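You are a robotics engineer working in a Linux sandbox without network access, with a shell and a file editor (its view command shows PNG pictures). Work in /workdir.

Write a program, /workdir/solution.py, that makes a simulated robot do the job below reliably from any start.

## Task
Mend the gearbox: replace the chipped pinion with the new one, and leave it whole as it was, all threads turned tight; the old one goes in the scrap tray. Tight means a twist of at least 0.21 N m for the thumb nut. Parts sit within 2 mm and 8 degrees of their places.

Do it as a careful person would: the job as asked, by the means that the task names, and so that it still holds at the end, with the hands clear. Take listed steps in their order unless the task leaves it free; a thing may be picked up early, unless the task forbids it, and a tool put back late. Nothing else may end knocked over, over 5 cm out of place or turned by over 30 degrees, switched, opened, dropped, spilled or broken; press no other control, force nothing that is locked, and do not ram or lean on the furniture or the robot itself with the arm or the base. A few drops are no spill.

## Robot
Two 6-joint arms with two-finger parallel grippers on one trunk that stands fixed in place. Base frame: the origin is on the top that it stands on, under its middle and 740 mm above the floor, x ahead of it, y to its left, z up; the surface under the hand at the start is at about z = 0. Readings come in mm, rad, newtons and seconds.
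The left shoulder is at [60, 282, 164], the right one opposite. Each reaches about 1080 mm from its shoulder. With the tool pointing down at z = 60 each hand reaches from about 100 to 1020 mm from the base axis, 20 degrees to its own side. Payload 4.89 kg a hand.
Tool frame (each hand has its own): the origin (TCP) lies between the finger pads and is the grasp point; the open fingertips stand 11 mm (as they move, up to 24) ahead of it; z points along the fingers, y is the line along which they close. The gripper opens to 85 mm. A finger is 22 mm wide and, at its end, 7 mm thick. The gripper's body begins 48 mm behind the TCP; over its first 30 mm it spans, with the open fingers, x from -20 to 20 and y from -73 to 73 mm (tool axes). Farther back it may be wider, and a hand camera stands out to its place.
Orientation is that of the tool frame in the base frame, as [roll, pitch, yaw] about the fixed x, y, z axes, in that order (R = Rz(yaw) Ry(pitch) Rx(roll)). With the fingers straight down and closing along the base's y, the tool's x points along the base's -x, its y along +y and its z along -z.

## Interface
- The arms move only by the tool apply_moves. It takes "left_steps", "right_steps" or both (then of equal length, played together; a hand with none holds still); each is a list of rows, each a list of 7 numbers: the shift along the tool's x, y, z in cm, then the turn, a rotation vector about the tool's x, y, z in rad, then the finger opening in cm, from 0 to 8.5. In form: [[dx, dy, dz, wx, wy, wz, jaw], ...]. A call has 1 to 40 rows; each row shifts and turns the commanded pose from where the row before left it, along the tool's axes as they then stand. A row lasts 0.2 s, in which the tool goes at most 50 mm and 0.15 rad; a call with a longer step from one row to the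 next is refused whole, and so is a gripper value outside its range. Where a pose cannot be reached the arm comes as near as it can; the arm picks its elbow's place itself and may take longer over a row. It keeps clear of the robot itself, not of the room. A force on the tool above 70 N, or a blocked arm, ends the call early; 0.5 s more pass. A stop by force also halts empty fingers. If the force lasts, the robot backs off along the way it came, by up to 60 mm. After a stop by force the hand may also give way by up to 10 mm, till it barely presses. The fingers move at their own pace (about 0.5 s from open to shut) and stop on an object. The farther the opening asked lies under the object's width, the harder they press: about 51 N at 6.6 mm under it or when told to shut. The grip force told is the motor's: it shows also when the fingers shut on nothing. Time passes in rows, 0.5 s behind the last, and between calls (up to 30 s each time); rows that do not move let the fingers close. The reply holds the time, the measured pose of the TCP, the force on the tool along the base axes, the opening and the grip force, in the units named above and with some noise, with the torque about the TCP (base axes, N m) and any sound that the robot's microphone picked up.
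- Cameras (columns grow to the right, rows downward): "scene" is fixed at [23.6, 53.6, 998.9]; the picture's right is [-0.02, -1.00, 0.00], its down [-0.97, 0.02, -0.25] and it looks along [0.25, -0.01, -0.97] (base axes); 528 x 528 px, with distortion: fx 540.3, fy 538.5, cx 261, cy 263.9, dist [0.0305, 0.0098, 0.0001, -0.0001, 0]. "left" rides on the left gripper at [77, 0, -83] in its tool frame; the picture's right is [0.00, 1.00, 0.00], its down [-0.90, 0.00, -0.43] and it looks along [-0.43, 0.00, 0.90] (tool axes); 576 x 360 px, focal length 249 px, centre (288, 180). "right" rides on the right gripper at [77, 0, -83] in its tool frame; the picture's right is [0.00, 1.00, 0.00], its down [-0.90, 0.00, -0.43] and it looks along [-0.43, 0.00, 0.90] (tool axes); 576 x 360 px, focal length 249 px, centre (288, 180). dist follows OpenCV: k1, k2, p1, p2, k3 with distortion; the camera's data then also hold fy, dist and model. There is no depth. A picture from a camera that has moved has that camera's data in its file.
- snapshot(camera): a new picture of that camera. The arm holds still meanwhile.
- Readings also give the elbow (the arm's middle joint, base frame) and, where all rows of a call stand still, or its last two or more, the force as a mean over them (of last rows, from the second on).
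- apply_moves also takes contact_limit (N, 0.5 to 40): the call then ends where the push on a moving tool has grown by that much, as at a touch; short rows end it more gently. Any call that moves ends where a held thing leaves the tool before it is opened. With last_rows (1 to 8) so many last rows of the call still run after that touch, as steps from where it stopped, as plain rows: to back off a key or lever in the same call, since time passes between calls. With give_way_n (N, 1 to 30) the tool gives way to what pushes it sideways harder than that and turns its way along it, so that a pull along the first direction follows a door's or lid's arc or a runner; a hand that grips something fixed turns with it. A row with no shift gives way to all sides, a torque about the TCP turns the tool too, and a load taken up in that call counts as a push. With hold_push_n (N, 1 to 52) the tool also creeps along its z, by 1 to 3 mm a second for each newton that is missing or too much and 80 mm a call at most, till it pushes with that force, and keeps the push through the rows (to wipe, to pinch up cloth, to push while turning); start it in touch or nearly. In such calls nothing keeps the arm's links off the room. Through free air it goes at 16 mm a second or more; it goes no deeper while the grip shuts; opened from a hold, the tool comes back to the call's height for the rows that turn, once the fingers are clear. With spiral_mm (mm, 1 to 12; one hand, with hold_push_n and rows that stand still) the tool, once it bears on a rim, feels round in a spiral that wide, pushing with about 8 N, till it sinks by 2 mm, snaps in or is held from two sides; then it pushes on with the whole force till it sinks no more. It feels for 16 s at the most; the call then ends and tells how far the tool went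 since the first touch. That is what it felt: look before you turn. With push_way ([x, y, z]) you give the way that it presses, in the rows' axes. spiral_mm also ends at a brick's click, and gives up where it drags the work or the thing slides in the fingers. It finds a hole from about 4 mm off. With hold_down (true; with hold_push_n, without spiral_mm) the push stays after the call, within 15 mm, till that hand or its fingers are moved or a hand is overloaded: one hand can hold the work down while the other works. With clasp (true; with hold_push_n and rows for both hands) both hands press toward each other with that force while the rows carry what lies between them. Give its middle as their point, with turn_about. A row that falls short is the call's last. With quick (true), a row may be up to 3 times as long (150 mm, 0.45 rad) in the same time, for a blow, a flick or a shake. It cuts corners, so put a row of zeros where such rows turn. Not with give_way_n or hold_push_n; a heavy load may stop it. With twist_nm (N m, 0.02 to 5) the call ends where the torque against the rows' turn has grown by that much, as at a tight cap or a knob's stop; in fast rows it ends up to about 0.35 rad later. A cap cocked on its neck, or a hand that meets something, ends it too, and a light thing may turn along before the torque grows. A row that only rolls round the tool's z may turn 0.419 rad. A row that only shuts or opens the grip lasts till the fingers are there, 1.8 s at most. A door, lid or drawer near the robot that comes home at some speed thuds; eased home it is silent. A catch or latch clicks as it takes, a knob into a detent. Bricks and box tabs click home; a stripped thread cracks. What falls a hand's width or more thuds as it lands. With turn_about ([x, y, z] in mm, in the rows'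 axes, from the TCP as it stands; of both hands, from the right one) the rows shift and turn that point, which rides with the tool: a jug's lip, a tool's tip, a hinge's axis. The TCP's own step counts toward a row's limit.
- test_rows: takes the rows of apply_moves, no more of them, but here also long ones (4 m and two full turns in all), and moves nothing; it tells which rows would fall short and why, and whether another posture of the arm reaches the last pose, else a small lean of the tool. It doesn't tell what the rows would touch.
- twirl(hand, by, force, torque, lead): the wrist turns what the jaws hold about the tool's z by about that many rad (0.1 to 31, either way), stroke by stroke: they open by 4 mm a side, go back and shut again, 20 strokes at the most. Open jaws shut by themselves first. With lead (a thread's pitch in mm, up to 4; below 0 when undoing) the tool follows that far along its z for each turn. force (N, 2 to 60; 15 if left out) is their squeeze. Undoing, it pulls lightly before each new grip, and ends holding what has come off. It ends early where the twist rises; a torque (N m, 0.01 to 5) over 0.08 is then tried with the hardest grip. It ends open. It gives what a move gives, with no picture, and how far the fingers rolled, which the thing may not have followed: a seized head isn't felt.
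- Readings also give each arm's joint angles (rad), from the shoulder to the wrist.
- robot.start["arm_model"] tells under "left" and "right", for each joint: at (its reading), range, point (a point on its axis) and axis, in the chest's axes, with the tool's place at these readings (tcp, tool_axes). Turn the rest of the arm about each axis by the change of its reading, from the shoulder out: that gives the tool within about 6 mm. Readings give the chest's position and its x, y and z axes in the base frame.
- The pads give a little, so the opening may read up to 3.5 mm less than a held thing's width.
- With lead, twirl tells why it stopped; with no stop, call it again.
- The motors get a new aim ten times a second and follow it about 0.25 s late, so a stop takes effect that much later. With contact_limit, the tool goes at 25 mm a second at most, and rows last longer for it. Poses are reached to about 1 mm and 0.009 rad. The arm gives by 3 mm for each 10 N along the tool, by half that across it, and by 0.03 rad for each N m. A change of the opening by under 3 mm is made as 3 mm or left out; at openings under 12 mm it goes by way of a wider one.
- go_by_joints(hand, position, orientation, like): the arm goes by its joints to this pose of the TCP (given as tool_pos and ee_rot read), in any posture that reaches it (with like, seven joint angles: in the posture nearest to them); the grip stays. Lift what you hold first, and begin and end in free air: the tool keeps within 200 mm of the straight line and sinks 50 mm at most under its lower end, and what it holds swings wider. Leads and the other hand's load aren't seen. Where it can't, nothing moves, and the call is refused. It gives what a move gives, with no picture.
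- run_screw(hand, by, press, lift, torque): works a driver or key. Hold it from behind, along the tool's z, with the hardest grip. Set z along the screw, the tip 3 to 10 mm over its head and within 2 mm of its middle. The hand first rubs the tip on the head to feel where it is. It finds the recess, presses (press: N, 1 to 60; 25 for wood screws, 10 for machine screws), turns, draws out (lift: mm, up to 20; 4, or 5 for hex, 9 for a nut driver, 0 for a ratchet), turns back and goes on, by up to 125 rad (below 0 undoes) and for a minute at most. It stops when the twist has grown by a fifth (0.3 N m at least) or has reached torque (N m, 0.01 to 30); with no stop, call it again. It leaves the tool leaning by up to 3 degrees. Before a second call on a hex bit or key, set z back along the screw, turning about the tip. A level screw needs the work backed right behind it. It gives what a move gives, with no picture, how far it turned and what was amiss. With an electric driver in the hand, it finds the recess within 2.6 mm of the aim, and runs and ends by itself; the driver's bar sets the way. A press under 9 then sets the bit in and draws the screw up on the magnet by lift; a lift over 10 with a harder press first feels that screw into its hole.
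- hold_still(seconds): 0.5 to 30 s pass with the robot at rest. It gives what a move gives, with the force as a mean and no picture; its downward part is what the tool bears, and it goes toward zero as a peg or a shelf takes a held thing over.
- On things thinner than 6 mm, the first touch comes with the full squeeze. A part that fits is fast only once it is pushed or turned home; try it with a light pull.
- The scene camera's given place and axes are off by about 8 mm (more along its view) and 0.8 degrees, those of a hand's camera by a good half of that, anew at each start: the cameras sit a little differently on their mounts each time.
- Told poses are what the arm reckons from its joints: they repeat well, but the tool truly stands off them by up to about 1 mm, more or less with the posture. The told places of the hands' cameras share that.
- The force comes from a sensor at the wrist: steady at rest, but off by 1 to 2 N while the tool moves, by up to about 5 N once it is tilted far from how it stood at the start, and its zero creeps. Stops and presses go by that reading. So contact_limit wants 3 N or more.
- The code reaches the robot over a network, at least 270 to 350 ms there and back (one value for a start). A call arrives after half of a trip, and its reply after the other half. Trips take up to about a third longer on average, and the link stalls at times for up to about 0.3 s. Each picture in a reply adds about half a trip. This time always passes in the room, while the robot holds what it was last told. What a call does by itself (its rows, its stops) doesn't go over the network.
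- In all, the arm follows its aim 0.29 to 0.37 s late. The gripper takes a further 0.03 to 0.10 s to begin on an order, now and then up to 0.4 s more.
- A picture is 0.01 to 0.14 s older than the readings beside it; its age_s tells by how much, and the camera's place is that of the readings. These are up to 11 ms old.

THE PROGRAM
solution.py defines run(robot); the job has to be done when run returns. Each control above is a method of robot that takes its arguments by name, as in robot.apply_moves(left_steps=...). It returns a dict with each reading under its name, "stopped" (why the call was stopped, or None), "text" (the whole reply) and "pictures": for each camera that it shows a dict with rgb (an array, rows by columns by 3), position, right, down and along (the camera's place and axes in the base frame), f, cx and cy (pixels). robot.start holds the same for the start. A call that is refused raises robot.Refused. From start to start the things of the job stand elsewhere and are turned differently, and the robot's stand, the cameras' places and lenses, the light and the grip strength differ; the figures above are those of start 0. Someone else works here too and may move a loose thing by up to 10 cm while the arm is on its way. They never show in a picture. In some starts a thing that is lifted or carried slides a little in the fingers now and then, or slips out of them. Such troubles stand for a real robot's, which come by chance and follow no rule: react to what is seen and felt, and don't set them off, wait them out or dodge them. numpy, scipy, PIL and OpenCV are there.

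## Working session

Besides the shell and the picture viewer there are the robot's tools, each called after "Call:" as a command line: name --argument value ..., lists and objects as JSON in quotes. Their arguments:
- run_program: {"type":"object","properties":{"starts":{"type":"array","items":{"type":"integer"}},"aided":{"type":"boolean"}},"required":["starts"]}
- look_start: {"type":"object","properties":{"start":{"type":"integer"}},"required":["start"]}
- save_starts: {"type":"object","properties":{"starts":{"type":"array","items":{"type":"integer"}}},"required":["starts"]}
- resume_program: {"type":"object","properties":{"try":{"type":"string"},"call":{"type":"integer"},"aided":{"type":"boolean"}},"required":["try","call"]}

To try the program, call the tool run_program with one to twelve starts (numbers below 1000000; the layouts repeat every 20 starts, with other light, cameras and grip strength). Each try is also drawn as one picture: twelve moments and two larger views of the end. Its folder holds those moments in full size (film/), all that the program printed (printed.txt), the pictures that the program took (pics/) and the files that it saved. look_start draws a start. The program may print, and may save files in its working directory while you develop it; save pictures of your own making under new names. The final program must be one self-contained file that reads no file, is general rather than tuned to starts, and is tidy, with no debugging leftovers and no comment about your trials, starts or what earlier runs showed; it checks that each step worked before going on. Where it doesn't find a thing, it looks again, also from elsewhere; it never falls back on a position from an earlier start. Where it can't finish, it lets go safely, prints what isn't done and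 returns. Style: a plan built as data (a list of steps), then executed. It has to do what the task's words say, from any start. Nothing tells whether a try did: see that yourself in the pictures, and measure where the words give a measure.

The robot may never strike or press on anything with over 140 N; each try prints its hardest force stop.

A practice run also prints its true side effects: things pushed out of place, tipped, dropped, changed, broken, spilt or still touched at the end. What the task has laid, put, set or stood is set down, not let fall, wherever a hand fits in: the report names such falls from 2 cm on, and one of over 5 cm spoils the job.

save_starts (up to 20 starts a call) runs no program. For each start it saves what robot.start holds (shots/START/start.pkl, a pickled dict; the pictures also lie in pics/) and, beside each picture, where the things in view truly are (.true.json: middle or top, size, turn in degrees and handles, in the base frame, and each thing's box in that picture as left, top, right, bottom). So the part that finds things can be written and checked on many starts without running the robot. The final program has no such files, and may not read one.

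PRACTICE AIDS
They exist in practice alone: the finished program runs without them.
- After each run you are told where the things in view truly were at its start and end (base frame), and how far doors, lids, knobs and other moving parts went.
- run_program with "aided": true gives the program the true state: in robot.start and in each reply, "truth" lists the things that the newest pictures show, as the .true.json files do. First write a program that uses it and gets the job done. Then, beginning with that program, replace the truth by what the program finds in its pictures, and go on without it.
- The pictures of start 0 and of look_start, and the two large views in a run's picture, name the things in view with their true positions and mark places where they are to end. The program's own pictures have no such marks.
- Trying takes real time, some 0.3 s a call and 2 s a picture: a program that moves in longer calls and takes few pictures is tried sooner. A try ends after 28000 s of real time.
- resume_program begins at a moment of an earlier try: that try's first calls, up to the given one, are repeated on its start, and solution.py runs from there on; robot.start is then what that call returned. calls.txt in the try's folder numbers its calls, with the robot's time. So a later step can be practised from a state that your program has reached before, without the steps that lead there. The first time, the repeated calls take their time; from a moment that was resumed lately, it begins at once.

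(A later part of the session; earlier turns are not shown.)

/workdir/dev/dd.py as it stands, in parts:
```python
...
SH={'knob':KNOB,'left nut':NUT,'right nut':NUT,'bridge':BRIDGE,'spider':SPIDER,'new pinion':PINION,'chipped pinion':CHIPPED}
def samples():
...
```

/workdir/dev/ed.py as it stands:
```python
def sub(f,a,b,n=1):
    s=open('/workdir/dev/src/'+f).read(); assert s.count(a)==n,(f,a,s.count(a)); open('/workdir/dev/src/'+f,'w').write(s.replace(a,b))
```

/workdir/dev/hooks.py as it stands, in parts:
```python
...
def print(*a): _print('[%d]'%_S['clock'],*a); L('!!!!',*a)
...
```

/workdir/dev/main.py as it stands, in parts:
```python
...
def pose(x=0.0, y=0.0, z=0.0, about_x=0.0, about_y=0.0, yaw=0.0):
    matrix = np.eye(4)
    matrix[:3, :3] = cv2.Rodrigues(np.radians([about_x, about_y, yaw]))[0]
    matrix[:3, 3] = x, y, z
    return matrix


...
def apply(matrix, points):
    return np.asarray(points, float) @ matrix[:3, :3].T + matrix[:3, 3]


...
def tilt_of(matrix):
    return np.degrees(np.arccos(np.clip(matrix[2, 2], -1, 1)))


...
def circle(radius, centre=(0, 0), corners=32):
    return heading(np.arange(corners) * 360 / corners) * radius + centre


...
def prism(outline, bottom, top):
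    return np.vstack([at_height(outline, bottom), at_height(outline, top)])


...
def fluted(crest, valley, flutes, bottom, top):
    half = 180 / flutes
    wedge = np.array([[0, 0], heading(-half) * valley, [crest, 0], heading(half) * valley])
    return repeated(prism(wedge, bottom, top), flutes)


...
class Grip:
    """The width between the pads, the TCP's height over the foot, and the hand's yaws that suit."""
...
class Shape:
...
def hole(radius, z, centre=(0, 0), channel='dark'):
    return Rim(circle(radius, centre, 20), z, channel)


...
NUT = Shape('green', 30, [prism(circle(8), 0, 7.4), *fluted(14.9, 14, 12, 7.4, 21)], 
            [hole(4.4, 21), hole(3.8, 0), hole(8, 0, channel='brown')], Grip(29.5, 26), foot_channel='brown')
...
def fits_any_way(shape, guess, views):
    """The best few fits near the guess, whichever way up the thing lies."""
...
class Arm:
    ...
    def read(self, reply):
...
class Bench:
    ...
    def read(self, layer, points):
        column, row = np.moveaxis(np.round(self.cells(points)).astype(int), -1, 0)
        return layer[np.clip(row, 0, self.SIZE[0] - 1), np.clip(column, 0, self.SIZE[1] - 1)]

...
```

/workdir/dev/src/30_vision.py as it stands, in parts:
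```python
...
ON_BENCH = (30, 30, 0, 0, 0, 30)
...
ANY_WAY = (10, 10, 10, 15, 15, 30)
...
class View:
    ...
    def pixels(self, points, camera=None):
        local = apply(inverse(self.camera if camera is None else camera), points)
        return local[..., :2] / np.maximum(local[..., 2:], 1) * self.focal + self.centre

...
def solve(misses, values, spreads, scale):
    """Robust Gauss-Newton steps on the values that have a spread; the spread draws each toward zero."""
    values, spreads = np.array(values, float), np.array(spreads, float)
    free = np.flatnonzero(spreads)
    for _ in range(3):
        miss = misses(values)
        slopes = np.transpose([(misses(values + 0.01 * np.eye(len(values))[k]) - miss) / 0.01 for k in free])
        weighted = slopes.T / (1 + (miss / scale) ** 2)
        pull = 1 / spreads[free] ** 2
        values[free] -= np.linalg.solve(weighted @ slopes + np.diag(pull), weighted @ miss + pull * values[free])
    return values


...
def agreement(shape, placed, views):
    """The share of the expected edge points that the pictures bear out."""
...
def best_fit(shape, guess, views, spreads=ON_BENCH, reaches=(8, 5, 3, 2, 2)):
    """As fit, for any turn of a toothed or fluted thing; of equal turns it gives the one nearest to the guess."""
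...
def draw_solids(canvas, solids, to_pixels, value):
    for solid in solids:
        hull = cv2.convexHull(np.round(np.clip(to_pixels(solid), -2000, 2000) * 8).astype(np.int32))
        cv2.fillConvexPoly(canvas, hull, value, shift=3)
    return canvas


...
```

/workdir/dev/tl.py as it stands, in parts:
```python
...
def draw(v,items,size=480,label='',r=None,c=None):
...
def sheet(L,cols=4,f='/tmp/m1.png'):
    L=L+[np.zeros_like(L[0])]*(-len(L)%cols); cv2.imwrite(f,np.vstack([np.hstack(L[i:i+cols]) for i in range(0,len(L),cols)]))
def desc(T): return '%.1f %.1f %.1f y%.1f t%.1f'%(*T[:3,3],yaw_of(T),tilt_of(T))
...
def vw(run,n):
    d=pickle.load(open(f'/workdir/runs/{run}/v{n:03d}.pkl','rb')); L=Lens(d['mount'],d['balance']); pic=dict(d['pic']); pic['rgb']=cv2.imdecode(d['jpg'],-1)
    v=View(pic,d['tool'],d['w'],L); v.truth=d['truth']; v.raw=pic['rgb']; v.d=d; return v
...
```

View /tmp/m1.png

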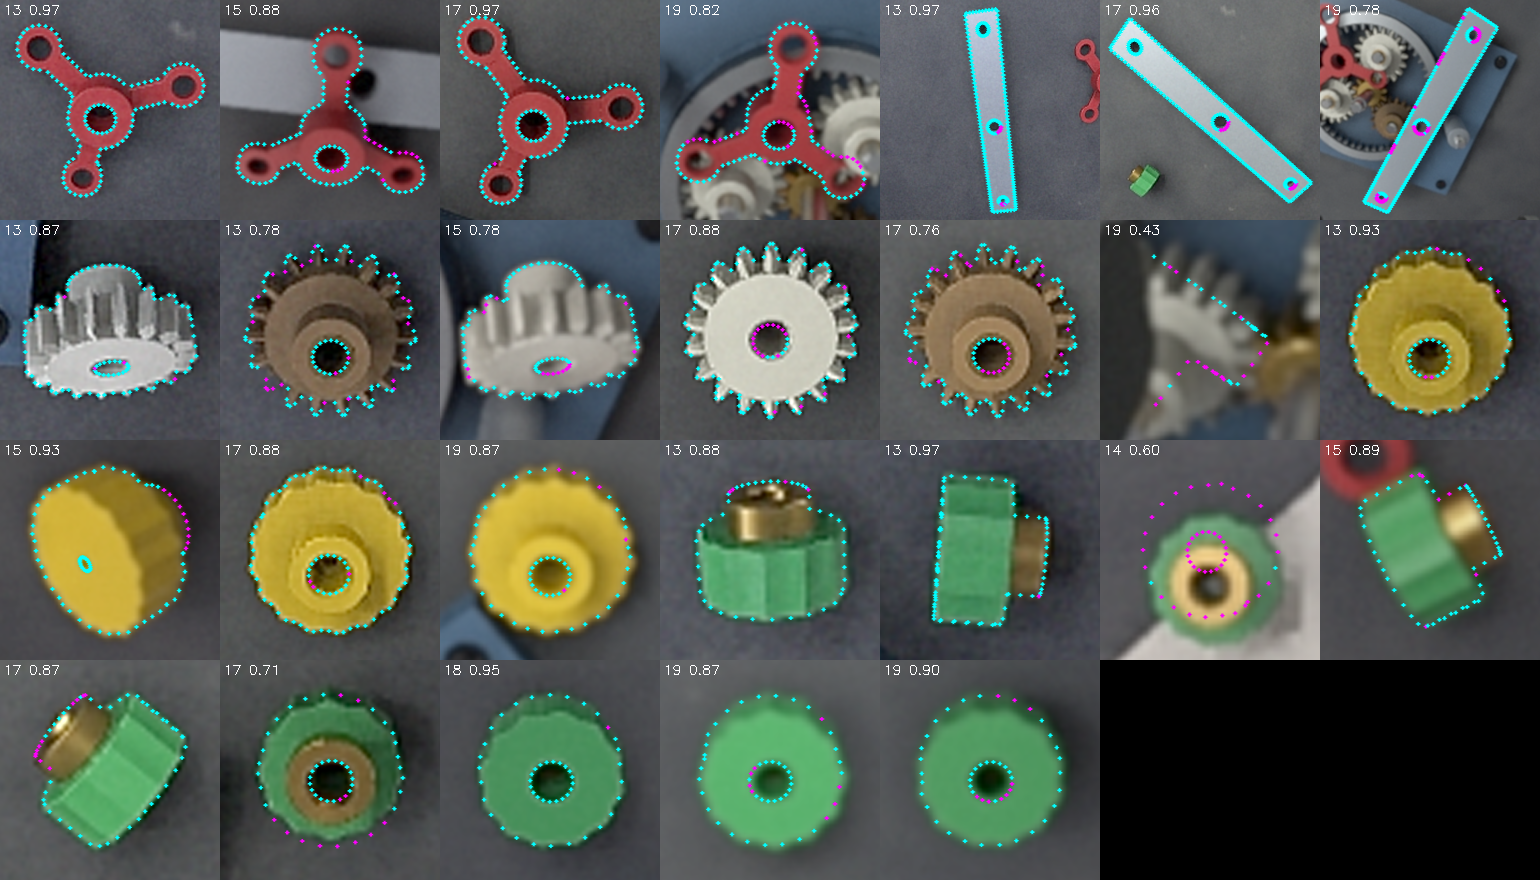

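View /workdir/start0/pics/000_scene.png

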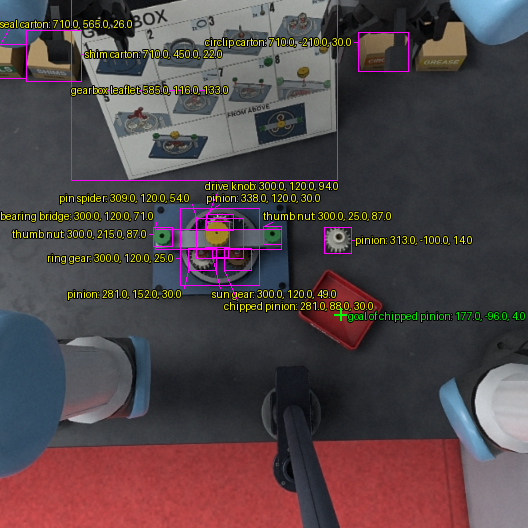

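```bash
cd /workdir/dev; python3 - <<'E'
from ed import sub
sub('30_vision.py',"        return local[..., :2] / np.maximum(local[..., 2:], 1) * self.focal + self.centre","        return np.clip(local[..., :2] / np.maximum(local[..., 2:], 1), -4, 4) * self.focal + self.centre")
sub('30_vision.py',"np.round(np.clip(to_pixels(solid), -2000, 2000) * 8)","np.round(to_pixels(solid) * 8)")
sub('30_vision.py',"""        values[free] -= np.linalg.solve(weighted @ slopes + np.diag(pull), weighted @ miss + pull * values[free])
""","""        step = np.linalg.solve(weighted @ slopes + np.diag(pull), weighted @ miss + pull * values[free])
        values[free] -= step / max(1, np.abs(step).max() / 15)
""")
E
cat > t11.py <<'E'
exec(open('/workdir/dev/dd.py').read())
out=[]
for e in samples():
    if e['truth']['tilt']==180 and e['name'] in('right nut','knob') or (e['run'][-2:],e['name']) in(('19','right nut'),):
        S=SH[e['name']]; V=[vw(e['run'],n) for n in e['n']]; c=e['truth']['centre']
        for flip in (180,0):
            g=pose(*c[:2],S.height/2)@pose(about_y=flip)@pose(z=-S.height/2)
            r=best_fit(S,g,V,ANY_WAY,(4,3,2,2)); r2=best_fit(S,g,V,ON_BENCH,(4,3,2,2))
            print(e['run'],e['name'],flip,desc(r.placed),'%.2f'%r.score,'low %.1f'%apply(r.placed,np.vstack(S.solids))[:,2].min(),'bench %.2f'%r2.score,[round(agreement(S,r2.placed,[v]),2) for v in V])
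            if flip==e['truth']['tilt'] and len(out)<15 and e['run'][-2:]!='13': out+=[draw(v,[(S,r.placed)],size=260) for v in V]
sheet(out,5)
E
python3 t11.py
```

```text
019_start13 knob 180 156.8 188.8 27.9 y-175.1 t178.6 0.94 low -0.7 bench 0.93 [np.float64(0.9), np.float64(0.94), np.float64(0.94), np.float64(0.0), np.float64(0.0)]
019_start13 knob 0 160.9 191.9 -1.3 y-1.4 t17.3 0.44 low -4.6 bench 0.39 [np.float64(0.41), np.float64(0.34), np.float64(0.42), np.float64(0.0), np.float64(0.0)]
019_start17 knob 180 272.0 278.1 28.1 y168.6 t178.3 0.90 low -0.5 bench 0.87 [np.float64(0.81), np.float64(0.94), np.float64(0.86), np.float64(0.0), np.float64(0.0)]
019_start17 knob 0 268.9 279.7 0.2 y-1.8 t13.2 0.40 low -2.3 bench 0.39 [np.float64(0.35), np.float64(0.39), np.float64(0.43), np.float64(0.0), np.float64(0.0)]
019_start17 right nut 180 342.5 -82.3 22.4 y-59.2 t179.0 0.65 low 1.1 bench 0.53 [np.float64(0.57), np.float64(0.54), np.float64(0.5), np.float64(0.0), np.float64(0.0)]
019_start17 right nut 0 342.1 -81.7 -2.9 y9.6 t1.5 0.71 low -3.1 bench 0.63 [np.float64(0.67), np.float64(0.62), np.float64(0.61), np.float64(0.0), np.float64(0.0)]
019_start19 knob 180 413.0 243.8 28.0 y115.0 t179.2 0.85 low -0.3 bench 0.86 [np.float64(0.91), np.float64(0.8), np.float64(0.86), np.float64(0.0), np.float64(0.0)]
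019_start19 knob 0 412.6 245.7 -9.5 y7.7 t5.9 0.64 low -10.7 bench 0.31 [np.float64(0.25), np.float64(0.28), np.float64(0.41), np.float64(0.0), np.float64(0.0)]
019_start19 right nut 180 430.3 -58.8 20.1 y14.9 t179.0 0.42 low -1.2 bench 0.43 [np.float64(0.44), np.float64(0.44), np.float64(0.41), np.float64(0.0), np.float64(0.0)]
019_start19 right nut 0 430.1 -58.0 -0.3 y5.3 t2.5 0.89 low -0.6 bench 0.85 [np.float64(0.77), np.float64(0.94), np.float64(0.83), np.float64(0.0), np.float64(0.0)]
```

View /tmp/m1.png

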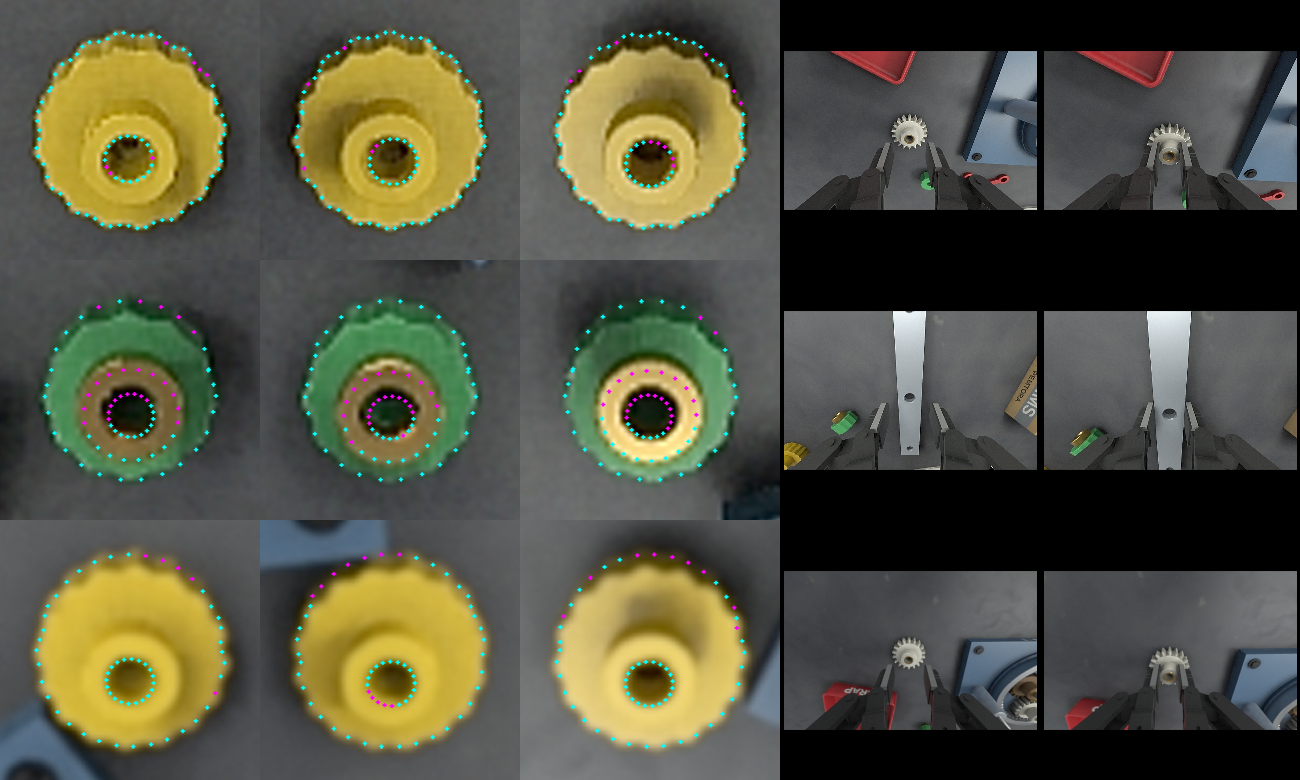

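```bash
cd /workdir/dev; cat > t11.py <<'E'
exec(open('/workdir/dev/dd.py').read())
E=[e for e in samples() if 'nut' in e['name'] and e['truth']['tilt'] in(90,180)]
base={}
for e in E:
    V=[vw(e['run'],n) for n in e['n'][:3]]; t=e['truth']
    g=pose(*t['centre'][:2],t['centre'][2]-10.5)
    R=[r for r in fits_any_way(NUT,g,V) if abs(tilt_of(r.placed)-t['tilt'])<15]
    base[id(e)]=(V,max(R,key=lambda r:r.score).placed)
for r,h,b in [(8,7.4,3.8),(8.5,7.4,4.2),(9,7.4,4.2),(9,7.4,4.5),(9,8,4.2),(9,7,4.2),(9.4,7.4,4.2)]:
    S=Shape('green', 30, [prism(circle(r), 0, h), *fluted(14.9, 14, 12, h, 21)],[hole(4.4, 21), hole(b, 0), hole(r, 0, channel='brown')], Grip(29.5, 26), foot_channel='brown')
    print(r,h,b,[round(float(best_fit(S,base[id(e)][1],base[id(e)][0],ANY_WAY,(3,2,2)).score),2) for e in E])
E
python3 t11.py
```

```text
8 7.4 3.8 [0.89, 0.96, 0.88, 0.96, 0.67]
8.5 7.4 4.2 [0.84, 0.95, 0.87, 0.95, 0.76]
9 7.4 4.2 [0.78, 0.9, 0.83, 0.91, 0.88]
9 7.4 4.5 [0.78, 0.9, 0.83, 0.91, 0.93]
9 8 4.2 [0.73, 0.85, 0.84, 0.83, 0.88]
9 7 4.2 [0.8, 0.9, 0.83, 0.9, 0.88]
9.4 7.4 4.2 [0.72, 0.86, 0.79, 0.84, 0.89]
```

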